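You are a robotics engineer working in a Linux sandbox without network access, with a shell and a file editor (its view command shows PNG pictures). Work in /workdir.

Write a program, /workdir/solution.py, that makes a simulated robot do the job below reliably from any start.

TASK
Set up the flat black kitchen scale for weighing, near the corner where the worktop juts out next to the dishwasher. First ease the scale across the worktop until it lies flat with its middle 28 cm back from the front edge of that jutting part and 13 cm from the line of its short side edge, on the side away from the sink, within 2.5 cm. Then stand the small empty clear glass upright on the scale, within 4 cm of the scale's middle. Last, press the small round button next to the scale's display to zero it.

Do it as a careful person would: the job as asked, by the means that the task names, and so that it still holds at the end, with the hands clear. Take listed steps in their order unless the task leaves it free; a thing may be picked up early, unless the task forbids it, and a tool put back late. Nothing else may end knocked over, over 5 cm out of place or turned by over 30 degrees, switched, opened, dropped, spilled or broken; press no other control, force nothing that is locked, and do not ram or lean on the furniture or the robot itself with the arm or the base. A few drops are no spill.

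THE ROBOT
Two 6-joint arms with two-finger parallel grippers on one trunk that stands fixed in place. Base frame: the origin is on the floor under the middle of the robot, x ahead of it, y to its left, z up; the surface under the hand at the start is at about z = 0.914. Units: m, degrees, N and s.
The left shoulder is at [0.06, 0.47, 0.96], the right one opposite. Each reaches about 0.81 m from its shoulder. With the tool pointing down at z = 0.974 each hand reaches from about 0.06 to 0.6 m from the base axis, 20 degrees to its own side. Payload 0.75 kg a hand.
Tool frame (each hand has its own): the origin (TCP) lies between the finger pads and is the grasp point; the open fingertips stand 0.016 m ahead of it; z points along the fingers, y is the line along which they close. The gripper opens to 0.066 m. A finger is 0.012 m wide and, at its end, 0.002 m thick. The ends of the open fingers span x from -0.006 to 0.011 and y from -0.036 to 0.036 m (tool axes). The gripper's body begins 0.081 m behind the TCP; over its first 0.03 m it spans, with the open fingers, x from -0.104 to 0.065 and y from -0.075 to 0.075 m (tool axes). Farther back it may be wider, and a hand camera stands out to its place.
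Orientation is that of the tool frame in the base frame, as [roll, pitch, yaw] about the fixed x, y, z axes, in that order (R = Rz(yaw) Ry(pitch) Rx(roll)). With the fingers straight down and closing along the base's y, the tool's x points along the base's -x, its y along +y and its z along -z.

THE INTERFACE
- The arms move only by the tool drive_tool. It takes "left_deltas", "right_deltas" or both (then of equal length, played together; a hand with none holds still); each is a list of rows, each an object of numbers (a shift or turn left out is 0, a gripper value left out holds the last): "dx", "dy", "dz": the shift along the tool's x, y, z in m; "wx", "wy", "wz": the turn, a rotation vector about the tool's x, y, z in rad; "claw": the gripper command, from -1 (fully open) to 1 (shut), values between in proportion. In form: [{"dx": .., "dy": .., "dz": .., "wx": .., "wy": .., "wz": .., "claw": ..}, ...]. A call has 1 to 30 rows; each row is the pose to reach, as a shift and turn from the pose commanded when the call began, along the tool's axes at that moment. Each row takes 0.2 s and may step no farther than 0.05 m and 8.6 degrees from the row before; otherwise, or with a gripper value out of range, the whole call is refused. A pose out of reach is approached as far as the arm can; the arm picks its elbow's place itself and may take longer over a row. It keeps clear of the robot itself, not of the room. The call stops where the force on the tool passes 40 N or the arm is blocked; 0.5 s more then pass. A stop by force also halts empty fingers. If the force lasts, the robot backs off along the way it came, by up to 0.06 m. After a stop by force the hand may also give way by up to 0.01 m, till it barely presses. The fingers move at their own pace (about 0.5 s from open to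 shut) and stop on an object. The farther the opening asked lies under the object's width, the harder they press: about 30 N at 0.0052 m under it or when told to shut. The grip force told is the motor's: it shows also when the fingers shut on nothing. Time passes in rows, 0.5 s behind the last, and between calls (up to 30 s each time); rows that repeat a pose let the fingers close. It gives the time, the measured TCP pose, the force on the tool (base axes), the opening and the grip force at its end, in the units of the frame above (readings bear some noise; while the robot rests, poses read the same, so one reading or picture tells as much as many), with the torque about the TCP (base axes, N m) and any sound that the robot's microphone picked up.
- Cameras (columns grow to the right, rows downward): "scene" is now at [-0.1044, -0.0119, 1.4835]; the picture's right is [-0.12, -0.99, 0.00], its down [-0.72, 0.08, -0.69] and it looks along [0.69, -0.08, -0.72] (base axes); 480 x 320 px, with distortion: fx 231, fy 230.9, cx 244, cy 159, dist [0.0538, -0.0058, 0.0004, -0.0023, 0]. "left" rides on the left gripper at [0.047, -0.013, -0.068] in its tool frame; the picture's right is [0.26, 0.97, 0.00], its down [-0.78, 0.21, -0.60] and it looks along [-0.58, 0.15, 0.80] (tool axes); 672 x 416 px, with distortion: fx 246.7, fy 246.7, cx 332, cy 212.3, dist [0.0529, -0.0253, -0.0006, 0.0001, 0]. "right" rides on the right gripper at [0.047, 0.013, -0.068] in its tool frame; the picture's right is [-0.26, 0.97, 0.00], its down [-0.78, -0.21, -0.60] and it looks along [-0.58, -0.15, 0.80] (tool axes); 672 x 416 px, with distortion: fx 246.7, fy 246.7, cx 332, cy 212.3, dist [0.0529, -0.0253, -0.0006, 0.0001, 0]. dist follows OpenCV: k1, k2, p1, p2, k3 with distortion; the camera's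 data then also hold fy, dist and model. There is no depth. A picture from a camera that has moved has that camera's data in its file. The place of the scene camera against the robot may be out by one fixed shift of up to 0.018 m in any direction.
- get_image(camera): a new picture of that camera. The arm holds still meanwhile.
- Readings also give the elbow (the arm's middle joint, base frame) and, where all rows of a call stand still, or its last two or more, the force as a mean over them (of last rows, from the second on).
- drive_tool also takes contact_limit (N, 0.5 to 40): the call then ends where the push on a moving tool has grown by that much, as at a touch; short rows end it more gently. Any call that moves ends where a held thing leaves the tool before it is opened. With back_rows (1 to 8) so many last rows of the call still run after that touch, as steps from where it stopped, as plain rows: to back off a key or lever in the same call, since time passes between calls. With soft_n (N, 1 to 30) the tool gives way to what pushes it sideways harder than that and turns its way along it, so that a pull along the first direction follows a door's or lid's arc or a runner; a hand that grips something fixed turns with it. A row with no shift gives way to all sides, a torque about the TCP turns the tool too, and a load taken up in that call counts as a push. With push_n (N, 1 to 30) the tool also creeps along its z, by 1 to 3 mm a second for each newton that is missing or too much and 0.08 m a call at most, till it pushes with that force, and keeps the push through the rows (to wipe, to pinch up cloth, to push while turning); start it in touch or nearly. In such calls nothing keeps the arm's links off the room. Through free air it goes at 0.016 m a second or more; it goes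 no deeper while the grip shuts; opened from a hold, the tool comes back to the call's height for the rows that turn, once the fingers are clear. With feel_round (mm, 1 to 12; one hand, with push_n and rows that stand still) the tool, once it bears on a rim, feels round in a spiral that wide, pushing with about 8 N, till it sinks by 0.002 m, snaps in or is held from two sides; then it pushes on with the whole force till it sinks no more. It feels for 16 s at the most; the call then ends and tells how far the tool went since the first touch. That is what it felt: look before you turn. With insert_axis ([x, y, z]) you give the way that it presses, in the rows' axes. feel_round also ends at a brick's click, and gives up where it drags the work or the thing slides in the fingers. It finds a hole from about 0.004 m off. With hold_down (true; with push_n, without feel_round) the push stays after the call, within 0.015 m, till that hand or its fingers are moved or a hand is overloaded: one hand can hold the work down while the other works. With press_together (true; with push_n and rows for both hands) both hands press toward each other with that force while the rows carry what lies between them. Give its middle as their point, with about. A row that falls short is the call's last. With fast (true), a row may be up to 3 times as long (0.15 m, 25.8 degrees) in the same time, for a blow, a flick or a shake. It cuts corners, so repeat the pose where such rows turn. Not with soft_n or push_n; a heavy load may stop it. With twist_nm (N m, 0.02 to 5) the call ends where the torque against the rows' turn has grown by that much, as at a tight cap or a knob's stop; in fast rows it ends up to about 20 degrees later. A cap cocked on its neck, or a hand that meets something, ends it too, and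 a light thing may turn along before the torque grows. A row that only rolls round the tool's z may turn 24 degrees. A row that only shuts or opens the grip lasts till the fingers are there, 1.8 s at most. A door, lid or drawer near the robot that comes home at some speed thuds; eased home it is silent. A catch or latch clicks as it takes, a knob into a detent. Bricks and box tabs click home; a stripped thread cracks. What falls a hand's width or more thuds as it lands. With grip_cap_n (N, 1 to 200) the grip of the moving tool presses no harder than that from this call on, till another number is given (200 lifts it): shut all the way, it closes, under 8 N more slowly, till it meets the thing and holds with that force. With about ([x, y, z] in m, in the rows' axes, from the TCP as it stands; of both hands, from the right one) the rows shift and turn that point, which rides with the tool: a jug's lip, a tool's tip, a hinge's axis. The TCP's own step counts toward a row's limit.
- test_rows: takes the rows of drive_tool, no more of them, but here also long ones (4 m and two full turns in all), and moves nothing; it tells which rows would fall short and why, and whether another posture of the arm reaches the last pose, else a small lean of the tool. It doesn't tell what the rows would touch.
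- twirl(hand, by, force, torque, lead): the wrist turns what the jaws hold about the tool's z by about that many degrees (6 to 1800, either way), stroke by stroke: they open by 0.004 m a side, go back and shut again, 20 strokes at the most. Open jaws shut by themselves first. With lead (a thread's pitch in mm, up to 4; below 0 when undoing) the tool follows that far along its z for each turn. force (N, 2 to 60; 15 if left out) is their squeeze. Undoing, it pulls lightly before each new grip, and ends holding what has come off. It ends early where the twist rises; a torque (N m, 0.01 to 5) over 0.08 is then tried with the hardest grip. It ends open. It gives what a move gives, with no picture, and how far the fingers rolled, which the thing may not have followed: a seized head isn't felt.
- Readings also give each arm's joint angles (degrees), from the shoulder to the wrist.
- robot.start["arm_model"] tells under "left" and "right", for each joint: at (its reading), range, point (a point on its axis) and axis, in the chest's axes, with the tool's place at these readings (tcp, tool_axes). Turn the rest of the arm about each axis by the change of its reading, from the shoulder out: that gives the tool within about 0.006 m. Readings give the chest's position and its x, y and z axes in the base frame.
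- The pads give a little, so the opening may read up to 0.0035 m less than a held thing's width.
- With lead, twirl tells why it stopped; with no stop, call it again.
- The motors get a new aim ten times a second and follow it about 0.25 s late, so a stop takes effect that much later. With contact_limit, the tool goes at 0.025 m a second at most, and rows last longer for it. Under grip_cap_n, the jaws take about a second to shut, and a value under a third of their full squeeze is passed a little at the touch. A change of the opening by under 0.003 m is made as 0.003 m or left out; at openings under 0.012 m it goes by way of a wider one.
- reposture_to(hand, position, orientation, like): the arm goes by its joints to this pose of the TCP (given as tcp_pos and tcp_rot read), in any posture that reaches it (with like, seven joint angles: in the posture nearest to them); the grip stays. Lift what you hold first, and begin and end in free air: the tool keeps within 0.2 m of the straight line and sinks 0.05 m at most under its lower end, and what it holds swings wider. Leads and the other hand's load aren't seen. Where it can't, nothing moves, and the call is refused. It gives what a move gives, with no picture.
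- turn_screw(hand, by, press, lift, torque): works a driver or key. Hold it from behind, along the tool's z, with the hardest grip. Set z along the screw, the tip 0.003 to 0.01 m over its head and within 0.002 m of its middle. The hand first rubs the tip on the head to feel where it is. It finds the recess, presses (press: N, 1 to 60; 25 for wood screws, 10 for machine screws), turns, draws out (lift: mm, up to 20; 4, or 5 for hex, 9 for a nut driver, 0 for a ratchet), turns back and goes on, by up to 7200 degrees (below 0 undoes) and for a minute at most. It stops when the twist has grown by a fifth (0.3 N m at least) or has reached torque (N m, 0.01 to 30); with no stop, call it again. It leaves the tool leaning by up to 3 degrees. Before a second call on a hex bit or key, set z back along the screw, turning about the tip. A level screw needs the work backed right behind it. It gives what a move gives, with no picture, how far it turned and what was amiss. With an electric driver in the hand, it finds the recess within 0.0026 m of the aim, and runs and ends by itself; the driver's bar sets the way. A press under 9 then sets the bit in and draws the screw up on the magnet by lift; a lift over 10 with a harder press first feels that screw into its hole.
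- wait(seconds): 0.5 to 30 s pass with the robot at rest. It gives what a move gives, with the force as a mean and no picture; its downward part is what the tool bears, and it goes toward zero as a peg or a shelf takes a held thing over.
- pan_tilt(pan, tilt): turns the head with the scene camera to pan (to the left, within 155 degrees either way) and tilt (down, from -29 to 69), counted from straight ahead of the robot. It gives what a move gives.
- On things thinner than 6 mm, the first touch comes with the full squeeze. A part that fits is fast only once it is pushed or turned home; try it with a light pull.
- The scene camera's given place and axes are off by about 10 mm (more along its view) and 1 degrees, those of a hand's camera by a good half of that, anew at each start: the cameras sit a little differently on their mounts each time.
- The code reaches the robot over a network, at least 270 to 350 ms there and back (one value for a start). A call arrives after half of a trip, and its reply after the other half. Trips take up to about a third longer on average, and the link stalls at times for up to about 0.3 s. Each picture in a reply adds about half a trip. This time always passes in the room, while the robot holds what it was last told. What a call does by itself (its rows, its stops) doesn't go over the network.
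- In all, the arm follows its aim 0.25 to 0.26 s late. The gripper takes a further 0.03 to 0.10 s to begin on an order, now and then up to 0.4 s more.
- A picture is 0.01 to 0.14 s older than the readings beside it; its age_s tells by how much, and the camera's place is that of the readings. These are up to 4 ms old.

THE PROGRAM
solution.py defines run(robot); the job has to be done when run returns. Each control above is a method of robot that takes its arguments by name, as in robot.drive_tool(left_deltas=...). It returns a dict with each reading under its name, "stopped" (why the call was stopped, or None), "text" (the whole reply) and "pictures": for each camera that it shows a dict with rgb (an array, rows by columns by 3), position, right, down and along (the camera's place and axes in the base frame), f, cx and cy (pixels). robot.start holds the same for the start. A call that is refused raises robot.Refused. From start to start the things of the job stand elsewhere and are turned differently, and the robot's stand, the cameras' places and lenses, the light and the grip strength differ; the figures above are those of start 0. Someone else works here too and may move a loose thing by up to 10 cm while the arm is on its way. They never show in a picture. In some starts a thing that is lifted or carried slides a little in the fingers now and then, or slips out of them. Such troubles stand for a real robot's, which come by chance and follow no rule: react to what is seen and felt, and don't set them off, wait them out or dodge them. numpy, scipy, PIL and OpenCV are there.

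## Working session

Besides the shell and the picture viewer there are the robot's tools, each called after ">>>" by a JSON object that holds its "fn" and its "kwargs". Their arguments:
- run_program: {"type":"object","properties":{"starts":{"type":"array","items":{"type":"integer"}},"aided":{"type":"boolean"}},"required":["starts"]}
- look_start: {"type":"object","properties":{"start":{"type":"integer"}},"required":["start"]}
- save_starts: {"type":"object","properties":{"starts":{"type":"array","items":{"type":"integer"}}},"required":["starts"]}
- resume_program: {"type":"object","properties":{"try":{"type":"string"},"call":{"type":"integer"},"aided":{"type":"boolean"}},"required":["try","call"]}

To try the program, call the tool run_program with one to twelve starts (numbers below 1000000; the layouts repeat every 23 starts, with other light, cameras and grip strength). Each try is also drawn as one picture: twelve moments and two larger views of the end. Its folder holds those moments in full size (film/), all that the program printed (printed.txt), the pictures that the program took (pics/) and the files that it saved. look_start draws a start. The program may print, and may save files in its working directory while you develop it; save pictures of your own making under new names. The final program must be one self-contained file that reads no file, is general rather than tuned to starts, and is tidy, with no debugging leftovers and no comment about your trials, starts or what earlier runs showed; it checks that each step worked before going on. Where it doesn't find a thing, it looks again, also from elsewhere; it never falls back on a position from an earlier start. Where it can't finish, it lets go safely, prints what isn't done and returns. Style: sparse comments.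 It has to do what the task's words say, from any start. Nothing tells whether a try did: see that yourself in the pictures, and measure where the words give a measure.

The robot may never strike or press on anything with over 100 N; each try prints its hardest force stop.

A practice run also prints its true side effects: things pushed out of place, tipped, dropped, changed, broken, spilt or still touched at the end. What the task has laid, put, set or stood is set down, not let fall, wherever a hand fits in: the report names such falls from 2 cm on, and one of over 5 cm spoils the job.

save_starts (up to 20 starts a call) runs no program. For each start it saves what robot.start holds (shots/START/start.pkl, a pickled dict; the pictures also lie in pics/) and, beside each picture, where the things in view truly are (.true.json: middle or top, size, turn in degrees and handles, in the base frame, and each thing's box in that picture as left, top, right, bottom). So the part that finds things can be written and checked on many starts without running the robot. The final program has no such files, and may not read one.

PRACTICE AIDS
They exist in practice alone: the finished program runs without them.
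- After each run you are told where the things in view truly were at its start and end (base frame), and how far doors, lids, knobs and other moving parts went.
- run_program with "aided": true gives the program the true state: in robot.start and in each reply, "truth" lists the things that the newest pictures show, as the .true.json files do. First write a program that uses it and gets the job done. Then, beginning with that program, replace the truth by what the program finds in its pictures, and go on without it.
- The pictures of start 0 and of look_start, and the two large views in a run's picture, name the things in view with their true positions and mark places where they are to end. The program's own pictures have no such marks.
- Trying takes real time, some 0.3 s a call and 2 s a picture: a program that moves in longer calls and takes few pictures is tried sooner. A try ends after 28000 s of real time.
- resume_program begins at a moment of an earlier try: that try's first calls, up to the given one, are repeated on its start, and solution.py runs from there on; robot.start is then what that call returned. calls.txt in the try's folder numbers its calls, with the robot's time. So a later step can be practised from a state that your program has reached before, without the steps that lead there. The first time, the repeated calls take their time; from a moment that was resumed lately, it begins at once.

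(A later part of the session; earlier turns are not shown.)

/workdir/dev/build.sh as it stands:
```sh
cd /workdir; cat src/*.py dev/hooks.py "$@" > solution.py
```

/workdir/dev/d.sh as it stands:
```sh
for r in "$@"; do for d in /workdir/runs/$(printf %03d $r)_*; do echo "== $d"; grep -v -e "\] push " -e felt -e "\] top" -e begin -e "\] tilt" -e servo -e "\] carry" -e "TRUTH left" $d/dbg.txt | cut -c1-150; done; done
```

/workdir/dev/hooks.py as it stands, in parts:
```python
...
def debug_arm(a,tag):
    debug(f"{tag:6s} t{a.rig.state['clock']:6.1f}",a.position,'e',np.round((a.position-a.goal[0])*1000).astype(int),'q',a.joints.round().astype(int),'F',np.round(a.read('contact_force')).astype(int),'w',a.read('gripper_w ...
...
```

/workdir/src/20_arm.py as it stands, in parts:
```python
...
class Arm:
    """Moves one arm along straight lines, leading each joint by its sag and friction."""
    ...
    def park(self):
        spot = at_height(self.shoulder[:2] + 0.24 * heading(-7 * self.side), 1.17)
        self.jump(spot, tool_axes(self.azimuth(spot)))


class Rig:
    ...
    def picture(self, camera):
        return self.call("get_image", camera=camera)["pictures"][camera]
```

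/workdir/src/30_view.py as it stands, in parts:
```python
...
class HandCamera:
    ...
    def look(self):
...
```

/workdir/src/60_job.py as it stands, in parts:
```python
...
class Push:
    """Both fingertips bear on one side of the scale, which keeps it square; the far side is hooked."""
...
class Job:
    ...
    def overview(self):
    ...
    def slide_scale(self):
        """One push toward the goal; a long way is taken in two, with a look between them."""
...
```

>>> {"fn": "run_program", "kwargs": {"starts": [0,1,2,3,9,10], "aided": true}}

```text
start 0: the program ran to its end; ended at 260 s after 150 calls; force stops 0; side effects: none; picture: runs/017_start0/film.png
truly, at the start (base frame, m): kitchen scale middle [0.443, -0.05, 0.923], turned -90.0 degrees; near end of the bench top [0.655, -0.045, 0.914], turned -90.0 degrees; juice glass middle [0.614, 0.191, 0.952], turned -112.0 degrees; kitchen scale tare button middle [0.357, -0.105, 0.933], slid to -0.0 (shut 0.0, open 0.002); dishwasher start button middle [0.377, 0.182, 0.808], slid to -0.0 (shut 0.0, open 0.003); dishwasher quick button middle [0.377, 0.24, 0.808], slid to -0.0 (shut 0.0, open 0.003); dishwasher power button middle [0.377, 0.298, 0.808], slid to -0.0 (shut 0.0, open 0.003); used dinner plate middle [0.615, -0.36, 0.926], turned -90.0 degrees; cutlery drawer middle [0.526, -0.289, 0.751], slid to 0.0 (shut 0.0, open 0.59); spray trigger middle [0.715, 0.165, 1.144], turned to -0.0 degrees (shut 0.0, open 22.0)
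truly, at the end (base frame, m): kitchen scale middle [0.5, -0.119, 0.923], turned -89.0 degrees; near end of the bench top [0.655, -0.045, 0.914], turned -90.0 degrees; juice glass middle [0.51, -0.11, 0.97], turned -151.0 degrees; salad spinner bowl middle [0.588, 0.442, 0.984], turned -90.0 degrees; salad spinner basket middle [0.588, 0.442, 0.977], turned -90.0 degrees; used cereal bowl middle [0.56, -0.6, 0.948], turned -90.0 degrees; dishwasher power button middle [0.377, 0.298, 0.808], slid to -0.0 (shut 0.0, open 0.003); striped tea towel middle [0.478, 0.698, 0.929], its own corners [[0.507, 0.805, 0.843], [0.314, 0.666, 0.861], [0.511, 0.6, 0.921], [0.376, 0.711, 0.941]], 25% lying open; used dinner plate middle [0.615, -0.36, 0.926], turned -90.0 degrees; dishwasher quick button middle [0.377, 0.24, 0.808], slid to -0.0 (shut 0.0, open 0.003); frying pan middle [0.699, 0.52, 0.986], turned 77.0 degrees; used coffee mug middle [0.54, -0.76, 0.961], turned -130.0 degrees; dishwasher start button middle [0.377, 0.182, 0.808], slid to -0.0 (shut 0.0, open 0.003); printed drying mat middle [0.666, 0.503, 0.917], turned -90.0 degrees
truly, parts that move: kitchen scale tare button slides from 0 (shut) to 2 (open) mm: -0 at the start, -0 to 2 on the way, -0 at the end; dishwasher start button slides from 0 (shut) to 3 (open) mm: -0 at the start, -0 to -0 on the way, -0 at the end; dishwasher quick button slides from 0 (shut) to 3 (open) mm: -0 at the start, -0 to -0 on the way, -0 at the end; dishwasher power button slides from 0 (shut) to 3 (open) mm: -0 at the start, -0 to -0 on the way, -0 at the end; cutlery drawer slides from 0 (shut) to 590 (open) mm: 0 at the start, 0 to 0 on the way, 0 at the end; spray trigger turns from 0 (shut) to 22 (open) degrees: -0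 at the start, -0 to -0 on the way, -0 at the end; utensil drawer slides from 0 (shut) to 590 (open) mm: 0 at the start, 0 to 0 on the way, 0 at the end
Done.

start 1: the program ran to its end; ended at 310 s after 193 calls; force stops 0; side effects: none; picture: runs/017_start1/film.png
truly, at the start (base frame, m): kitchen scale middle [0.364, -0.066, 0.923], turned -90.0 degrees; near end of the bench top [0.655, -0.045, 0.914], turned -90.0 degrees; juice glass middle [0.623, 0.203, 0.952], turned 11.0 degrees; kitchen scale tare button middle [0.278, -0.121, 0.933], slid to -0.0 (shut 0.0, open 0.002); dishwasher start button middle [0.377, 0.182, 0.808], slid to -0.0 (shut 0.0, open 0.003); dishwasher quick button middle [0.377, 0.24, 0.808], slid to -0.0 (shut 0.0, open 0.003); dishwasher power button middle [0.377, 0.298, 0.808], slid to -0.0 (shut 0.0, open 0.003); spray trigger middle [0.715, 0.165, 1.144], turned to -0.0 degrees (shut 0.0, open 22.0)
truly, at the end (base frame, m): kitchen scale middle [0.506, -0.118, 0.923], turned -90.0 degrees; near end of the bench top [0.655, -0.045, 0.914], turned -90.0 degrees; juice glass middle [0.507, -0.12, 0.97], turned -31.0 degrees; kitchen scale tare button middle [0.42, -0.173, 0.933], slid to -0.0 (shut 0.0, open 0.002); salad spinner bowl middle [0.588, 0.442, 0.984], turned -90.0 degrees; salad spinner basket middle [0.588, 0.442, 0.977], turned -90.0 degrees; used cereal bowl middle [0.56, -0.6, 0.948], turned -90.0 degrees; striped tea towel middle [0.478, 0.698, 0.929], its own corners [[0.507, 0.805, 0.843], [0.314, 0.666, 0.861], [0.511, 0.6, 0.921], [0.376, 0.711, 0.941]], 25% lying open; dishwasher power button middle [0.377, 0.298, 0.808], slid to -0.0 (shut 0.0, open 0.003); used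 dinner plate middle [0.615, -0.36, 0.926], turned -90.0 degrees; dishwasher quick button middle [0.377, 0.24, 0.808], slid to -0.0 (shut 0.0, open 0.003); frying pan middle [0.699, 0.52, 0.986], turned 77.0 degrees; used coffee mug middle [0.54, -0.76, 0.961], turned -130.0 degrees; printed drying mat middle [0.666, 0.503, 0.917], turned -90.0 degrees; dishwasher start button middle [0.377, 0.182, 0.808], slid to -0.0 (shut 0.0, open 0.003)
truly, parts that move: kitchen scale tare button slides from 0 (shut) to 2 (open) mm: -0 at the start, -0 to 2 on the way, -0 at the end; dishwasher start button slides from 0 (shut) to 3 (open) mm: -0 at the start, -0 to -0 on the way, -0 at the end; dishwasher quick button slides from 0 (shut) to 3 (open) mm: -0 at the start, -0 to -0 on the way, -0 at the end; dishwasher power button slides from 0 (shut) to 3 (open) mm: -0 at the start, -0 to -0 on the way, -0 at the end; spray trigger turns from 0 (shut) to 22 (open) degrees: -0 at the start, -0 to -0 on the way, -0 at the end; cutlery drawer slides from 0 (shut) to 590 (open) mm: 0 at the start, 0 to 0 on the way, 0 at the end; utensil drawer slides from 0 (shut) to 590 (open) mm: 0 at the start, 0 to 0 on the way, 0 at the end
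Done.

start 2: the program ran to its end; ended at 329 s after 182 calls; force stops 0; side effects: none; picture: runs/017_start2/film.png
truly, at the start (base frame, m): kitchen scale middle [0.443, -0.077, 0.923], turned -90.0 degrees; near end of the bench top [0.705, -0.045, 0.914], turned -90.0 degrees; juice glass middle [0.63, 0.178, 0.952], turned -133.0 degrees; kitchen scale tare button middle [0.357, -0.132, 0.933], slid to -0.0 (shut 0.0, open 0.002); dishwasher start button middle [0.427, 0.182, 0.808], slid to -0.0 (shut 0.0, open 0.003); dishwasher quick button middle [0.427, 0.24, 0.808], slid to -0.0 (shut 0.0, open 0.003); dishwasher power button middle [0.427, 0.298, 0.808], slid to -0.0 (shut 0.0, open 0.003); used dinner plate middle [0.665, -0.36, 0.926], turned -90.0 degrees; cutlery drawer middle [0.576, -0.29, 0.751], slid to 0.0 (shut 0.0, open 0.59)
truly, at the end (base frame, m): kitchen scale middle [0.559, -0.122, 0.923], turned -89.0 degrees; near end of the bench top [0.705, -0.045, 0.914], turned -90.0 degrees; juice glass middle [0.557, -0.131, 0.97], turned -160.0 degrees; salad spinner bowl middle [0.638, 0.442, 0.984], turned -90.0 degrees; salad spinner basket middle [0.638, 0.442, 0.977], turned -90.0 degrees; used cereal bowl middle [0.61, -0.6, 0.948], turned -90.0 degrees; striped tea towel middle [0.528, 0.698, 0.929], its own corners [[0.557, 0.805, 0.843], [0.364, 0.665, 0.861], [0.561, 0.6, 0.921], [0.426, 0.711, 0.941]], 25% lying open; used dinner plate middle [0.665, -0.36, 0.926], turned -90.0 degrees
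truly, parts that move: kitchen scale tare button slides from 0 (shut) to 2 (open) mm: -0 at the start, -0 to 2 on the way, -0 at the end; dishwasher start button slides from 0 (shut) to 3 (open) mm: -0 at the start, -0 to -0 on the way, -0 at the end; dishwasher quick button slides from 0 (shut) to 3 (open) mm: -0 at the start, -0 to -0 on the way, -0 at the end; dishwasher power button slides from 0 (shut) to 3 (open) mm: -0 at the start, -0 to -0 on the way, -0 at the end; cutlery drawer slides from 0 (shut) to 590 (open) mm: 0 at the start, 0 to 0 on the way, 0 at the end; spray trigger turns from 0 (shut) to 22 (open) degrees: -0 at the start, -0 to -0 on the way, -0 at the end; utensil drawer slides from 0 (shut) to 590 (open) mm: 0 at the start, 0 to 0 on the way, 0 at the end
Done.

start 3: the program ran to its end; ended at 351 s after 188 calls; force stops 0; side effects: none; picture: runs/017_start3/film.png
truly, at the start (base frame, m): kitchen scale middle [0.356, -0.153, 0.923], turned -90.0 degrees; near end of the bench top [0.655, -0.095, 0.914], turned -90.0 degrees; juice glass middle [0.516, 0.135, 0.952], turned -3.0 degrees; kitchen scale tare button middle [0.27, -0.208, 0.933], slid to -0.0 (shut 0.0, open 0.002); dishwasher start button middle [0.377, 0.132, 0.808], slid to -0.0 (shut 0.0, open 0.003); used dinner plate middle [0.615, -0.41, 0.926], turned -90.0 degrees; dishwasher quick button middle [0.377, 0.19, 0.808], slid to -0.0 (shut 0.0, open 0.003); cutlery drawer middle [0.526, -0.34, 0.751], slid to 0.0 (shut 0.0, open 0.59); used cereal bowl middle [0.56, -0.65, 0.948], turned -90.0 degrees; spray trigger middle [0.715, 0.115, 1.144], turned to -0.0 degrees (shut 0.0, open 22.0)
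truly, at the end (base frame, m): kitchen scale middle [0.501, -0.163, 0.923], turned -105.0 degrees; near end of the bench top [0.655, -0.095, 0.914], turned -90.0 degrees; juice glass middle [0.509, -0.168, 0.97], turned -61.0 degrees; kitchen scale tare button middle [0.404, -0.194, 0.933], slid to -0.0 (shut 0.0, open 0.002); salad spinner bowl middle [0.588, 0.392, 0.984], turned -90.0 degrees; salad spinner basket middle [0.588, 0.392, 0.977], turned -90.0 degrees; striped tea towel middle [0.478, 0.648, 0.929], its own corners [[0.507, 0.755, 0.843], [0.314, 0.615, 0.861], [0.511, 0.55, 0.921], [0.376, 0.661, 0.941]], 25% lying open; used dinner plate middle [0.615, -0.41, 0.926], turned -90.0 degrees; used cereal bowl middle [0.56, -0.65, 0.948], turned -90.0 degrees; dishwasher power button middle [0.377, 0.248, 0.808], slid to -0.0 (shut 0.0, open 0.003); frying pan middle [0.699, 0.47, 0.986], turned 77.0 degrees; printed drying mat middle [0.666, 0.453, 0.917], turned -90.0 degrees
truly, parts that move: kitchen scale tare button slides from 0 (shut) to 2 (open) mm: -0 at the start, -0 to 2 on the way, -0 at the end; dishwasher start button slides from 0 (shut) to 3 (open) mm: -0 at the start, -0 to -0 on the way, -0 at the end; dishwasher quick button slides from 0 (shut) to 3 (open) mm: -0 at the start, -0 to -0 on the way, -0 at the end; cutlery drawer slides from 0 (shut) to 590 (open) mm: 0 at the start, 0 to 0 on the way, 0 at the end; spray trigger turns from 0 (shut) to 22 (open) degrees: -0 at the start, -0 to -0 on the way, -0 at the end; dishwasher power button slides from 0 (shut) to 3 (open) mm: -0 at the start, -0 to -0 on the way, -0 at the end; utensil drawer slides from 0 (shut) to 590 (open) mm: 0 at the start, 0 to 0 on the way, 0 at the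 end
Done.

start 9: the program ran to its end; ended at 257 s after 161 calls; force stops 0; side effects: none; picture: runs/017_start9/film.png
truly, at the start (base frame, m): kitchen scale middle [0.356, -0.169, 0.923], turned -90.0 degrees; near end of the bench top [0.655, -0.045, 0.914], turned -90.0 degrees; juice glass middle [0.586, 0.157, 0.952], turned 5.0 degrees; kitchen scale tare button middle [0.27, -0.224, 0.933], slid to -0.0 (shut 0.0, open 0.002); dishwasher start button middle [0.377, 0.182, 0.808], slid to -0.0 (shut 0.0, open 0.003); dishwasher quick button middle [0.377, 0.24, 0.808], slid to -0.0 (shut 0.0, open 0.003); dishwasher power button middle [0.377, 0.298, 0.808], slid to -0.0 (shut 0.0, open 0.003); used dinner plate middle [0.615, -0.36, 0.926], turned -90.0 degrees
truly, at the end (base frame, m): kitchen scale middle [0.508, -0.114, 0.923], turned -92.0 degrees; near end of the bench top [0.655, -0.045, 0.914], turned -90.0 degrees; juice glass middle [0.507, -0.12, 0.97], turned -30.0 degrees; salad spinner bowl middle [0.588, 0.442, 0.984], turned -90.0 degrees; salad spinner basket middle [0.588, 0.442, 0.977], turned -90.0 degrees; used cereal bowl middle [0.56, -0.6, 0.948], turned -90.0 degrees; striped tea towel middle [0.478, 0.698, 0.929], its own corners [[0.507, 0.805, 0.843], [0.314, 0.665, 0.861], [0.511, 0.6, 0.921], [0.376, 0.711, 0.941]], 25% lying open; used dinner plate middle [0.615, -0.36, 0.926], turned -90.0 degrees; frying pan middle [0.699, 0.52, 0.986], turned 77.0 degrees; used coffee mug middle [0.54, -0.76, 0.961], turned -130.0 degrees; printed drying mat middle [0.666, 0.503, 0.917], turned -90.0 degrees
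truly, parts that move: kitchen scale tare button slides from 0 (shut) to 2 (open) mm: -0 at the start, -0 to 2 on the way, -0 at the end; dishwasher start button slides from 0 (shut) to 3 (open) mm: -0 at the start, -0 to -0 on the way, -0 at the end; dishwasher quick button slides from 0 (shut) to 3 (open) mm: -0 at the start, -0 to -0 on the way, -0 at the end; dishwasher power button slides from 0 (shut) to 3 (open) mm: -0 at the start, -0 to -0 on the way, -0 at the end; cutlery drawer slides from 0 (shut) to 590 (open) mm: 0 at the start, 0 to 0 on the way, 0 at the end; utensil drawer slides from 0 (shut) to 590 (open) mm: 0 at the start, 0 to 0 on the way, 0 at the end; spray trigger turns from 0 (shut) to 22 (open) degrees: -0 at the start, -0 to -0 on the way, -0 at the end
Done.

start 10: the program ran to its end; ended at 297 s after 182 calls; force stops 0; side effects: none; picture: runs/017_start10/film.png
truly, at the start (base frame, m): kitchen scale middle [0.42, -0.023, 0.923], turned -90.0 degrees; near end of the bench top [0.705, 0.005, 0.914], turned -90.0 degrees; juice glass middle [0.672, 0.19, 0.952], turned -61.0 degrees; kitchen scale tare button middle [0.334, -0.078, 0.933], slid to -0.0 (shut 0.0, open 0.002); dishwasher start button middle [0.427, 0.232, 0.808], slid to -0.0 (shut 0.0, open 0.003); dishwasher quick button middle [0.427, 0.29, 0.808], slid to -0.0 (shut 0.0, open 0.003); dishwasher power button middle [0.427, 0.348, 0.808], slid to -0.0 (shut 0.0, open 0.003)
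truly, at the end (base frame, m): kitchen scale middle [0.552, -0.068, 0.923], turned -90.0 degrees; near end of the bench top [0.705, 0.005, 0.914], turned -90.0 degrees; juice glass middle [0.548, -0.069, 0.97], turned -100.0 degrees; salad spinner bowl middle [0.638, 0.492, 0.984], turned -90.0 degrees; salad spinner basket middle [0.638, 0.492, 0.977], turned -90.0 degrees; dishwasher power button middle [0.427, 0.348, 0.808], slid to -0.0 (shut 0.0, open 0.003); used cereal bowl middle [0.61, -0.55, 0.948], turned -90.0 degrees; dishwasher quick button middle [0.427, 0.29, 0.808], slid to -0.0 (shut 0.0, open 0.003); dishwasher start button middle [0.427, 0.232, 0.808], slid to -0.0 (shut 0.0, open 0.003); used coffee mug middle [0.59, -0.71, 0.961], turned -130.0 degrees; striped tea towel middle [0.528, 0.748, 0.929], its own corners [[0.557, 0.855, 0.843], [0.364, 0.716, 0.861], [0.561, 0.65, 0.921], [0.426, 0.761, 0.941]], 25% lying open
truly, parts that move: kitchen scale tare button slides from 0 (shut) to 2 (open) mm: -0 at the start, -0 to 2 on the way, -0 at the end; dishwasher start button slides from 0 (shut) to 3 (open) mm: -0 at the start, -0 to -0 on the way, -0 at the end; dishwasher quick button slides from 0 (shut) to 3 (open) mm: -0 at the start, -0 to -0 on the way, -0 at the end; dishwasher power button slides from 0 (shut) to 3 (open) mm: -0 at the start, -0 to -0 on the way, -0 at the end; spray trigger turns from 0 (shut) to 22 (open) degrees: -0 at the start, -0 to -0 on the way, -0 at the end; cutlery drawer slides from 0 (shut) to 590 (open) mm: 0 at the start, 0 to 0 on the way, 0 at the end; utensil drawer slides from 0 (shut) to 590 (open) mm: 0 at the start, 0 to 0 on the way, 0 at the end
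Done.
```

```bash
cd /workdir; sh dev/d.sh 17 | grep -v -e "grasp " -e "shut " -e "down " -e "\] close" -e "\] button"
```

```text
== /workdir/runs/017_start0
[0]    TRUTH right scale[ 0.443 -0.05   0.923]y-90t0 glass[0.614 0.191 0.952]y-112t0
[1] scale error [ 0.0582 -0.0699] [ 0.4349 -0.0385] 1.415 0.972 True
[2] pushed True 3 [ 0.0012 -0.0699]
[3]    TRUTH scene scale[ 0.445 -0.12   0.923]y-89t0 glass[0.614 0.191 0.952]y-112t0
[3] scale error [0.0567 0.0008] [ 0.4372 -0.111 ] 2.299 1.104 True
[4] pushed True 0 [0.0567 0.0019]
[5]    TRUTH scene scale[ 0.5   -0.119  0.923]y-89t0 glass[0.614 0.191 0.952]y-112t0
[5] scale error [ 0.0004 -0.0013] [ 0.4961 -0.1049] 2.185 0.868 True
[6] hint [0.6143 0.212  0.951 ] 0.412
[7] glass [0.6293 0.195  0.951 ] 0.543
[25]    TRUTH scene scale[ 0.5   -0.119  0.923]y-89t0 glass[ 0.51 -0.11  0.97]y-151t0
[25] scale error [ 0.0007 -0.0014] [ 0.495  -0.1054] 2.243 0.888 True
[26] on scale [0.0104 0.008 ] 0.57
[28]    ! 235.3 drive_tool heard: click
[28] press  t 237.4 [ 0.417  -0.1717  0.9498] e [0 0 7] q [42 16 91 -7 62 32] F [ 2  2 21] w 0.0
[30] scale error [ 0.0003 -0.0015] [ 0.4959 -0.1051] 2.19 0.871 True
[31] on scale [0.008  0.0064] 0.561
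[31] ink 0.03
== /workdir/runs/017_start1
[0]    TRUTH right scale[ 0.364 -0.066  0.923]y-90t0 glass[0.623 0.203 0.952]y11t0
[1] scale error [ 0.1366 -0.0381] [ 0.3617 -0.0722] 0.498 0.292 False
[2] pushed False 0 [ 0.0821 -0.0307]
[3]    TRUTH scene scale[ 0.338 -0.122  0.923]y-93t0 glass[0.623 0.203 0.952]y11t0
[3] scale error [0.1635 0.002 ] [ 0.3288 -0.125 ] -2.617 0.202 True
[4] pushed True 0 [0.0981 0.0023]
[5]    TRUTH scene scale[ 0.44  -0.123  0.923]y-91t0 glass[0.623 0.203 0.952]y11t0
[5] scale error [0.062  0.0033] [ 0.4338 -0.1319] -0.107 0.564 True
[6] pushed True 0 [0.0619 0.0039]
[7]    TRUTH scene scale[ 0.506 -0.119  0.923]y-90t0 glass[0.623 0.203 0.952]y11t0
[7] scale error [-0.0058 -0.0015] [ 0.5026 -0.1209] 0.221 0.156 True
[8] hint [0.607  0.1998 0.967 ] 0.376
[9] glass [0.629  0.2068 0.947 ] 0.499
[28] scale error [-0.0057 -0.0017] [ 0.4985 -0.1207] 0.416 0.175 True
[29] on scale [-0.0008 -0.0024] 0.537
[31]    ! 283.2 drive_tool heard: click
[31] press  t 288.2 [ 0.4229 -0.1687  0.9507] e [-1  1 12] q [42 17 89 -7 63 35] F [ 1  3 24] w 0.0
[32]    TRUTH right scale[ 0.506 -0.118  0.923]y-90t0 glass[ 0.507 -0.12   0.97 ]y-31t0
[33] scale error [-0.0052 -0.0016] [ 0.4952 -0.1237] 0.448 0.357 True
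[34] on scale [ 0.0008 -0.0016] 0.541
[34] ink 0.029
== /workdir/runs/017_start10
[0]    TRUTH right scale[ 0.42  -0.023  0.923]y-90t0 glass[0.672 0.19  0.952]y-61t0
[1] scale error [ 0.1321 -0.048 ] [ 0.4144 -0.0125] 0.283 -0.651 True
[2] pushed True 3 [-0.0005 -0.048 ]
[3]    TRUTH scene scale[ 0.417 -0.078  0.923]y-94t0 glass[0.672 0.19  0.952]y-61t0
[3] scale error [0.1364 0.0065] [ 0.4129 -0.073 ] -3.7 -0.611 True
[4] pushed True 0 [0.0819 0.0056]
[5]    TRUTH scene scale[ 0.5   -0.066  0.923]y-90t0 glass[0.672 0.19  0.952]y-61t0
[5] scale error [ 0.0528 -0.0066] [ 0.4929 -0.0555] 0.869 -0.547 True
[6] pushed True 0 [ 0.0528 -0.0071]
[7]    TRUTH scene scale[ 0.552 -0.068  0.923]y-90t0 glass[0.672 0.19  0.952]y-61t0
[7] scale error [ 0.0002 -0.0027] [ 0.5466 -0.0635] 0.298 -0.147 True
[8] hint [0.6635 0.1936 0.957 ] 0.4
[9] glass [0.6745 0.1816 0.963 ] 0.547
[27] scale error [ 0.0002 -0.0026] [ 0.546  -0.0643] 0.32 -0.104 True
[28] on scale [-0.0056 -0.0016] 0.558
[30]    ! 273.2 drive_tool heard: click
[30] press  t 276.6 [ 0.4685 -0.1242  0.9486] e [0 1 8] q [43 30 69 -7 71 34] F [ 5  6 18] w 0.0
[32] scale error [ 0.0003 -0.0022] [ 0.5455 -0.0657] 0.232 0.007 True
[33] on scale [-0.0056 -0.0016] 0.564
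[33] ink 0.03
== /workdir/runs/017_start2
[0]    TRUTH right scale[ 0.443 -0.077  0.923]y-90t0 glass[0.63  0.178 0.952]y-133t0
[1] scale error [ 0.1084 -0.0429] [ 0.4467 -0.0832] -0.946 -1.723 True
[2] pushed True 3 [-0.0013 -0.0429]
[3]    TRUTH scene scale[ 0.435 -0.123  0.923]y-92t0 glass[0.63  0.178 0.952]y-133t0
[3] scale error [0.1171 0.0003] [ 0.4346 -0.1222] -2.628 -1.963 True
[4] pushed True 0 [ 0.0702 -0.0021]
[5]    TRUTH scene scale[ 0.51  -0.123  0.923]y-89t0 glass[0.63  0.178 0.952]y-133t0
[5] scale error [0.0458 0.0004] [ 0.5001 -0.1288] -0.238 -1.674 True
[6] pushed True 0 [ 0.0458 -0.0009]
[7]    TRUTH scene scale[ 0.559 -0.122  0.923]y-89t0 glass[0.63  0.178 0.952]y-133t0
[7] scale error [-0.007  -0.0003] [ 0.5589 -0.1269] -0.319 -1.931 True
[8] hint [0.6532 0.1752 0.951 ] 0.372
[9] glass [0.6252 0.1752 0.951 ] 0.524
[28]    TRUTH scene scale[ 0.559 -0.122  0.923]y-89t0 glass[ 0.557 -0.131  0.97 ]y-160t0
[28] scale error [-0.0063 -0.0003] [ 0.5558 -0.1261] -0.268 -1.999 True
[29] on scale [-0.0056 -0.012 ] 0.485
[31]    ! 303.0 drive_tool heard: click
[31] press  t 305.1 [ 0.4764 -0.1764  0.9493] e [0 1 7] q [37 24 78 -6 67 30] F [ 3  4 19] w 0.0
[33] scale error [-0.0067 -0.001 ] [ 0.5568 -0.1246] -0.294 -2.129 True
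[34] on scale [-0.0064 -0.0104] 0.483
[34] ink 0.03
== /workdir/runs/017_start3
[0]    TRUTH right scale[ 0.356 -0.153  0.923]y-90t0 glass[0.516 0.135 0.952]y-3t0
[1] scale error [ 0.1447 -0.0169] [ 0.3409 -0.1623] 0.532 0.379 True
[2] pushed True 0 [ 0.0869 -0.0163]
[3]    TRUTH scene scale[ 0.42  -0.267  0.923]y-111t0 glass[0.516 0.135 0.952]y-3t0
[3] survey failed
[4] survey failed
[5] scale error [0.0811 0.0973] [ 0.4011 -0.2801] -20.463 0.27 True
[6] pushed True 1 [-0.0005  0.0973]
[7]    TRUTH scene scale[ 0.431 -0.17   0.923]y-109t0 glass[0.516 0.135 0.952]y-3t0
[7] scale error [ 0.0708 -0.    ] [ 0.4151 -0.1838] -18.253 0.637 True
[8] pushed True 0 [0.0707 0.0007]
[9]    TRUTH scene scale[ 0.501 -0.163  0.923]y-105t0 glass[0.516 0.135 0.952]y-3t0
[9] scale error [ 0.0003 -0.0065] [ 0.4852 -0.1763] -14.723 0.553 True
[10] hint [0.4889 0.121  0.965 ] 0.415
[11] glass [0.5159 0.144  0.961 ] 0.562
[29] scale error [ 0.0012 -0.0064] [ 0.4794 -0.1767] -14.837 0.601 True
[30] on scale [ 0.0096 -0.0008] 0.512
[32]    ! 325.0 drive_tool heard: click
[32] press  t 328.1 [ 0.4115 -0.1961  0.9499] e [0 0 9] q [ 42  14  94 -10  64  50] F [ 2  2 22] w 0.0
[34] scale error [ 0.0007 -0.0057] [ 0.4817 -0.179 ] -14.817 0.743 True
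[35] on scale [ 0.0096 -0.0008] 0.527
[35] ink 0.03
== /workdir/runs/017_start9
[0]    TRUTH right scale[ 0.356 -0.169  0.923]y-90t0 glass[0.586 0.157 0.952]y5t0
[1] scale error [0.143  0.0507] [ 0.3554 -0.1714] 0.132 0.417 True
[2] pushed True 1 [-0.0004  0.0507]
[3]    TRUTH scene scale[ 0.417 -0.116  0.923]y-96t0 glass[0.586 0.157 0.952]y5t0
[3] scale error [ 0.085  -0.0032] [ 0.4143 -0.1209] -5.422 0.096 True
[4] pushed True 0 [ 0.085  -0.0031]
[5]    TRUTH scene scale[ 0.507 -0.114  0.923]y-92t0 glass[0.586 0.157 0.952]y5t0
[5] scale error [-0.0017 -0.0074] [ 0.499  -0.1135] -1.828 -0.134 True
[6] hint [0.5699 0.1539 0.961 ] 0.372
[7] glass [0.5819 0.1609 0.951 ] 0.558
[25] scale error [-0.0006 -0.0072] [ 0.4912 -0.1163] -1.503 0.068 True
[26] on scale [ 0.     -0.0056] 0.513
[28]    ! 231.2 drive_tool heard: click
[28] press  t 234.4 [ 0.424  -0.1633  0.9495] e [ 1  1 10] q [43 18 88 -8 64 38] F [ 0  2 21] w 0.0
[29]    TRUTH right scale[ 0.508 -0.114  0.923]y-92t0 glass[ 0.507 -0.12   0.97 ]y-30t0
[30] scale error [-0.0007 -0.0068] [ 0.4904 -0.1167] -1.782 0.151 True
[31] on scale [-0.0032 -0.0072] 0.508
[31] ink 0.029
```

View /workdir/runs/017_start3/film.png

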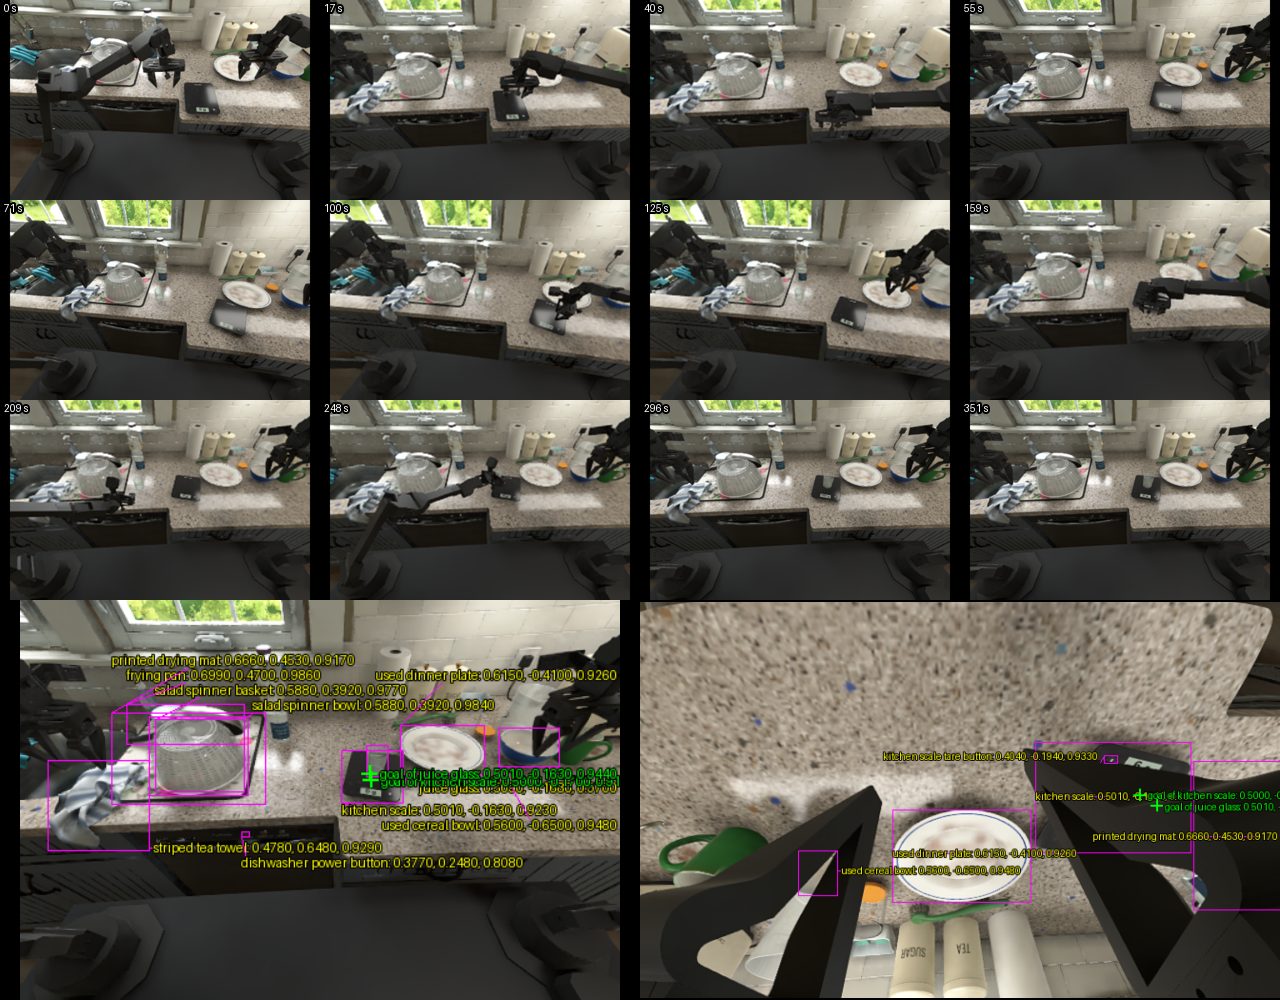

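```bash
cd /workdir && for s in 1 3 9; do echo == $s; awk '/^\[3\]/{exit} {print}' runs/017_start$s/dbg.txt | cut -c1-170; done; head -30 runs/017_start3/calls.txt | cut -c1-150; ls runs/017_start3/film
```

```text
== 1
[0]    TRUTH right scale[ 0.364 -0.066  0.923]y-90t0 glass[0.623 0.203 0.952]y11t0
[1] scale error [ 0.1366 -0.0381] [ 0.3617 -0.0722] 0.498 0.292 False
[2] close right 0.886 (array([ 0.3659, -0.0626]), 0.0029, array([ 0.3,  1.3, -0.9])) [ 0.0007 -0.0003  0.0046] 0.763
[2] tilt 12 0.499
[2] felt [ 3.8  1.   2.6  3.3  2.3  0.9 -0.1]
[2] top    t  26.1 [ 0.3183 -0.0623  0.9514] e [1 1 4] q [ 63  22  82 -13  70  65] F [ 6 12 18] w 0.066
[2] top 0.001
[2] felt [ 2.5  3.4  2.9  2.9  0.2 -0.1]
[2] begin  t  36.0 [ 0.2275 -0.0388  0.9502] e [-2  0  5] q [ 74  20  85 -13  72  76] F [ 2 11 19] w 0.066
[2] pushed False 0 [ 0.0821 -0.0307]
== 3
[0]    TRUTH right scale[ 0.356 -0.153  0.923]y-90t0 glass[0.516 0.135 0.952]y-3t0
[1] scale error [ 0.1447 -0.0169] [ 0.3409 -0.1623] 0.532 0.379 True
[2] close right 0.886 (array([ 0.3613, -0.1521]), 0.0068, array([ 1.5, -2.4,  6.4])) [ 0.006   0.0056 -0.0025] 0.741
[2] tilt 12 0.438
[2] felt [ 2.9  3.4  2.6  2.7  3.7  1.5 -0. ]
[2] top    t  26.5 [ 0.3128 -0.152   0.9501] e [0 1 3] q [ 56  10  99 -10  68  66] F [ 3  8 20] w 0.066
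[2] top 0.0
[2] felt nothing [3.  3.4 2.3 4.  3.1 2.4 3.8]
[2] begin  t  39.8 [ 0.2249 -0.1321  0.9395] e [ 0  0 -2] q [ 69   7 106 -11  67  80] F [1 2 7] w 0.066
[2] push   t  41.2 [ 0.2456 -0.1321  0.9389] e [-1 -1 -1] q [ 66   8 104 -11  67  76] F [ -6 -13  -2] w 0.066
[2] push   t  42.9 [ 0.2724 -0.1342  0.9411] e [-3  3  1] q [ 62  10 102 -10  67  72] F [-11 -12   0] w 0.066
[2] push   t  44.7 [ 0.3038 -0.1397  0.9417] e [-1  3  2] q [ 58  11  99 -10  67  67] F [-13 -10   3] w 0.066
[2] push   t  46.4 [ 0.3331 -0.1487  0.9408] e [-1 -1  1] q [ 54  13  97 -10  67  64] F [-15 -10   3] w 0.066
[2] pushed True 0 [ 0.0869 -0.0163]
== 9
[0]    TRUTH right scale[ 0.356 -0.169  0.923]y-90t0 glass[0.586 0.157 0.952]y5t0
[1] scale error [0.143  0.0507] [ 0.3554 -0.1714] 0.132 0.417 True
[2] close right 0.886 (array([ 0.3569, -0.1628]), 0.0016, array([ 0.1,  1. , -0.5])) [-0.0043  0.002   0.0089] 0.793
[2] tilt 12 0.418
[2] felt [5.7 1.7 2.8 3.1 3.3 2.7 0.2 0.1]
[2] top    t  28.4 [ 0.357  -0.2018  0.9489] e [ 0 -1  5] q [ 38   6 105  10  61 -58] F [ 2  1 17] w 0.065
[2] top -0.001
[2] felt nothing [2.1 3.7 2.7 2.8 3.6 2.6 2.6]
[2] begin  t  39.1 [ 0.357  -0.2736  0.9414] e [-1  1  2] q [ 28   0 114  12  60 -69] F [1 0 7] w 0.066
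[2] push   t  40.5 [ 0.3586 -0.2518  0.9411] e [1 0 2] q [ 31   2 112  12  60 -66] F [-11  -8  -1] w 0.066
[2] push   t  42.2 [ 0.357  -0.2271  0.9383] e [ 0  0 -1] q [ 34   4 110  11  59 -62] F [-10  -7  -1] w 0.066
[2] push   t  43.8 [ 0.359  -0.2051  0.9394] e [ 2 -4  1] q [ 37   7 106  10  60 -57] F [ -9 -10  -1] w 0.066
[2] pushed True 1 [-0.0004  0.0507]
1 2.0 s reposture_to
2 3.4 s reposture_to
3 3.7 s get_image
4 5.6 s pan_tilt
5 5.9 s get_image
6 11.3 s drive_tool
7 11.6 s get_image
8 17.3 s drive_tool
9 19.0 s drive_tool
10 20.1 s drive_tool
11 21.1 s drive_tool
12 22.1 s drive_tool
13 23.2 s drive_tool
14 24.3 s drive_tool
15 25.4 s drive_tool
16 26.5 s drive_tool
17 27.5 s drive_tool
18 29.2 s drive_tool
19 30.3 s drive_tool
20 31.3 s drive_tool
21 32.4 s drive_tool
22 33.4 s drive_tool
23 34.5 s drive_tool
24 35.6 s drive_tool
25 36.6 s drive_tool
26 37.7 s drive_tool
27 38.8 s drive_tool
28 39.8 s drive_tool
29 41.2 s drive_tool
30 42.9 s drive_tool
00_0s.png
01_17s.png
02_40s.png
03_55s.png
04_71s.png
05_100s.png
06_125s.png
07_159s.png
08_209s.png
09_248s.png
10_296s.png
11_351s.png
```

```bash
cd /workdir
cat > dev/x1.py <<'E'
_mv=Arm.move; _ON=[0]
def _m2(self,*a,**k):
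    r=_mv(self,*a,**k)
    if _ON[0]: debug_arm(self,'mv'); self.rig.picture(self.hand)
    return r
Arm.move=_m2
_pr=Push.run
def _p2(self,lean):
    _ON[0]=1; r=_pr(self,lean); _ON[0]=0
    return r
Push.run=_p2
def run(robot):
    job=Job(robot); job.left.park(); job.right.park(); job.cameras[job.right].look(); job.overview(); job.slide_scale()
E
sh dev/build.sh dev/x1.py
```

```text
(no output)
```

>>> {"fn": "run_program", "kwargs": {"starts": [1,3,9], "aided": true}}

```text
start 1: the program ran to its end; ended at 55 s after 42 calls; force stops 0; side effects: none; picture: runs/018_start1/film.png
truly, at the start (base frame, m): kitchen scale middle [0.364, -0.066, 0.923], turned -90.0 degrees; near end of the bench top [0.655, -0.045, 0.914], turned -90.0 degrees; juice glass middle [0.623, 0.203, 0.952], turned 11.0 degrees; kitchen scale tare button middle [0.278, -0.121, 0.933], slid to -0.0 (shut 0.0, open 0.002); dishwasher start button middle [0.377, 0.182, 0.808], slid to -0.0 (shut 0.0, open 0.003); dishwasher quick button middle [0.377, 0.24, 0.808], slid to -0.0 (shut 0.0, open 0.003); dishwasher power button middle [0.377, 0.298, 0.808], slid to -0.0 (shut 0.0, open 0.003); spray trigger middle [0.715, 0.165, 1.144], turned to -0.0 degrees (shut 0.0, open 22.0)
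truly, at the end (base frame, m): kitchen scale middle [0.451, -0.096, 0.923], turned -91.0 degrees; near end of the bench top [0.655, -0.045, 0.914], turned -90.0 degrees; juice glass middle [0.623, 0.203, 0.952], turned 11.0 degrees; kitchen scale tare button middle [0.365, -0.15, 0.933], slid to -0.0 (shut 0.0, open 0.002); salad spinner bowl middle [0.588, 0.442, 0.984], turned -90.0 degrees; salad spinner basket middle [0.588, 0.442, 0.977], turned -90.0 degrees; used cereal bowl middle [0.56, -0.6, 0.948], turned -90.0 degrees; striped tea towel middle [0.478, 0.698, 0.929], its own corners [[0.507, 0.805, 0.843], [0.314, 0.666, 0.861], [0.511, 0.6, 0.921], [0.376, 0.711, 0.941]], 25% lying open; dishwasher power button middle [0.377, 0.298, 0.808], slid to -0.0 (shut 0.0, open 0.003); used dinner plate middle [0.615, -0.36, 0.926], turned -90.0 degrees; dishwasher quick button middle [0.377, 0.24, 0.808], slid to -0.0 (shut 0.0, open 0.003); frying pan middle [0.699, 0.52, 0.986], turned 77.0 degrees; printed drying mat middle [0.666, 0.503, 0.917], turned -90.0 degrees; dishwasher start button middle [0.377, 0.182, 0.808], slid to -0.0 (shut 0.0, open 0.003); used coffee mug middle [0.54, -0.76, 0.961], turned -130.0 degrees
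truly, parts that move: kitchen scale tare button slides from 0 (shut) to 2 (open) mm: -0 at the start, -0 to -0 on the way, -0 at the end; dishwasher start button slides from 0 (shut) to 3 (open) mm: -0 at the start, -0 to -0 on the way, -0 at the end; dishwasher quick button slides from 0 (shut) to 3 (open) mm: -0 at the start, -0 to -0 on the way, -0 at the end; dishwasher power button slides from 0 (shut) to 3 (open) mm: -0 at the start, -0 to -0 on the way, -0 at the end; spray trigger turns from 0 (shut) to 22 (open) degrees: -0 at the start, -0 to -0 on the way, -0 at the end; cutlery drawer slides from 0 (shut) to 590 (open) mm: 0 at the start, 0 to 0 on the way, 0 at the end

start 3: the program ran to its end; ended at 66 s after 46 calls; force stops 0; side effects: none; picture: runs/018_start3/film.png
truly, at the start (base frame, m): kitchen scale middle [0.356, -0.153, 0.923], turned -90.0 degrees; near end of the bench top [0.655, -0.095, 0.914], turned -90.0 degrees; juice glass middle [0.516, 0.135, 0.952], turned -3.0 degrees; kitchen scale tare button middle [0.27, -0.208, 0.933], slid to -0.0 (shut 0.0, open 0.002); dishwasher start button middle [0.377, 0.132, 0.808], slid to -0.0 (shut 0.0, open 0.003); used dinner plate middle [0.615, -0.41, 0.926], turned -90.0 degrees; dishwasher quick button middle [0.377, 0.19, 0.808], slid to -0.0 (shut 0.0, open 0.003); cutlery drawer middle [0.526, -0.34, 0.751], slid to 0.0 (shut 0.0, open 0.59); used cereal bowl middle [0.56, -0.65, 0.948], turned -90.0 degrees; spray trigger middle [0.715, 0.115, 1.144], turned to -0.0 degrees (shut 0.0, open 22.0)
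truly, at the end (base frame, m): kitchen scale middle [0.414, -0.281, 0.923], turned -99.0 degrees; near end of the bench top [0.655, -0.095, 0.914], turned -90.0 degrees; juice glass middle [0.516, 0.135, 0.952], turned -3.0 degrees; kitchen scale tare button middle [0.32, -0.322, 0.933], slid to -0.0 (shut 0.0, open 0.002); salad spinner bowl middle [0.588, 0.392, 0.984], turned -90.0 degrees; salad spinner basket middle [0.588, 0.392, 0.977], turned -90.0 degrees; striped tea towel middle [0.478, 0.648, 0.929], its own corners [[0.507, 0.755, 0.843], [0.314, 0.615, 0.861], [0.511, 0.55, 0.921], [0.376, 0.661, 0.941]], 25% lying open; used dinner plate middle [0.615, -0.41, 0.926], turned -90.0 degrees; used cereal bowl middle [0.56, -0.65, 0.948], turned -90.0 degrees; dishwasher power button middle [0.377, 0.248, 0.808], slid to -0.0 (shut 0.0, open 0.003); frying pan middle [0.699, 0.47, 0.986], turned 77.0 degrees; dishwasher quick button middle [0.377, 0.19, 0.808], slid to -0.0 (shut 0.0, open 0.003); printed drying mat middle [0.666, 0.453, 0.917], turned -90.0 degrees
truly, parts that move: kitchen scale tare button slides from 0 (shut) to 2 (open) mm: -0 at the start, -0 to -0 on the way, -0 at the end; dishwasher start button slides from 0 (shut) to 3 (open) mm: -0 at the start, -0 to -0 on the way, -0 at the end; dishwasher quick button slides from 0 (shut) to 3 (open) mm: -0 at the start, -0 to -0 on the way, -0 at the end; cutlery drawer slides from 0 (shut) to 590 (open) mm: 0 at the start, 0 to 0 on the way, 0 at the end; spray trigger turns from 0 (shut) to 22 (open) degrees: -0 at the start, -0 to -0 on the way, -0 at the end; dishwasher power button slides from 0 (shut) to 3 (open) mm: -0 at the start, -0 to -0 on the way, -0 at the end

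start 9: the program ran to its end; ended at 51 s after 41 calls; force stops 0; side effects: none; picture: runs/018_start9/film.png
truly, at the start (base frame, m): kitchen scale middle [0.356, -0.169, 0.923], turned -90.0 degrees; near end of the bench top [0.655, -0.045, 0.914], turned -90.0 degrees; juice glass middle [0.586, 0.157, 0.952], turned 5.0 degrees; kitchen scale tare button middle [0.27, -0.224, 0.933], slid to -0.0 (shut 0.0, open 0.002); dishwasher start button middle [0.377, 0.182, 0.808], slid to -0.0 (shut 0.0, open 0.003); dishwasher quick button middle [0.377, 0.24, 0.808], slid to -0.0 (shut 0.0, open 0.003); dishwasher power button middle [0.377, 0.298, 0.808], slid to -0.0 (shut 0.0, open 0.003); used dinner plate middle [0.615, -0.36, 0.926], turned -90.0 degrees
truly, at the end (base frame, m): kitchen scale middle [0.354, -0.112, 0.923], turned -90.0 degrees; near end of the bench top [0.655, -0.045, 0.914], turned -90.0 degrees; juice glass middle [0.586, 0.157, 0.952], turned 5.0 degrees; kitchen scale tare button middle [0.268, -0.167, 0.933], slid to -0.0 (shut 0.0, open 0.002); salad spinner bowl middle [0.588, 0.442, 0.984], turned -90.0 degrees; salad spinner basket middle [0.588, 0.442, 0.977], turned -90.0 degrees; used cereal bowl middle [0.56, -0.6, 0.948], turned -90.0 degrees; striped tea towel middle [0.478, 0.698, 0.929], its own corners [[0.507, 0.805, 0.843], [0.314, 0.665, 0.861], [0.511, 0.6, 0.921], [0.376, 0.711, 0.941]], 25% lying open; dishwasher power button middle [0.377, 0.298, 0.808], slid to -0.0 (shut 0.0, open 0.003); used dinner plate middle [0.615, -0.36, 0.926], turned -90.0 degrees; dishwasher quick button middle [0.377, 0.24, 0.808], slid to -0.0 (shut 0.0, open 0.003); frying pan middle [0.699, 0.52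, 0.986], turned 77.0 degrees; used coffee mug middle [0.54, -0.76, 0.961], turned -130.0 degrees; printed drying mat middle [0.666, 0.503, 0.917], turned -90.0 degrees; dishwasher start button middle [0.377, 0.182, 0.808], slid to -0.0 (shut 0.0, open 0.003)
truly, parts that move: kitchen scale tare button slides from 0 (shut) to 2 (open) mm: -0 at the start, -0 to -0 on the way, -0 at the end; dishwasher start button slides from 0 (shut) to 3 (open) mm: -0 at the start, -0 to -0 on the way, -0 at the end; dishwasher quick button slides from 0 (shut) to 3 (open) mm: -0 at the start, -0 to -0 on the way, -0 at the end; dishwasher power button slides from 0 (shut) to 3 (open) mm: -0 at the start, -0 to -0 on the way, -0 at the end; cutlery drawer slides from 0 (shut) to 590 (open) mm: 0 at the start, 0 to 0 on the way, 0 at the end; utensil drawer slides from 0 (shut) to 590 (open) mm: 0 at the start, 0 to 0 on the way, 0 at the end
```

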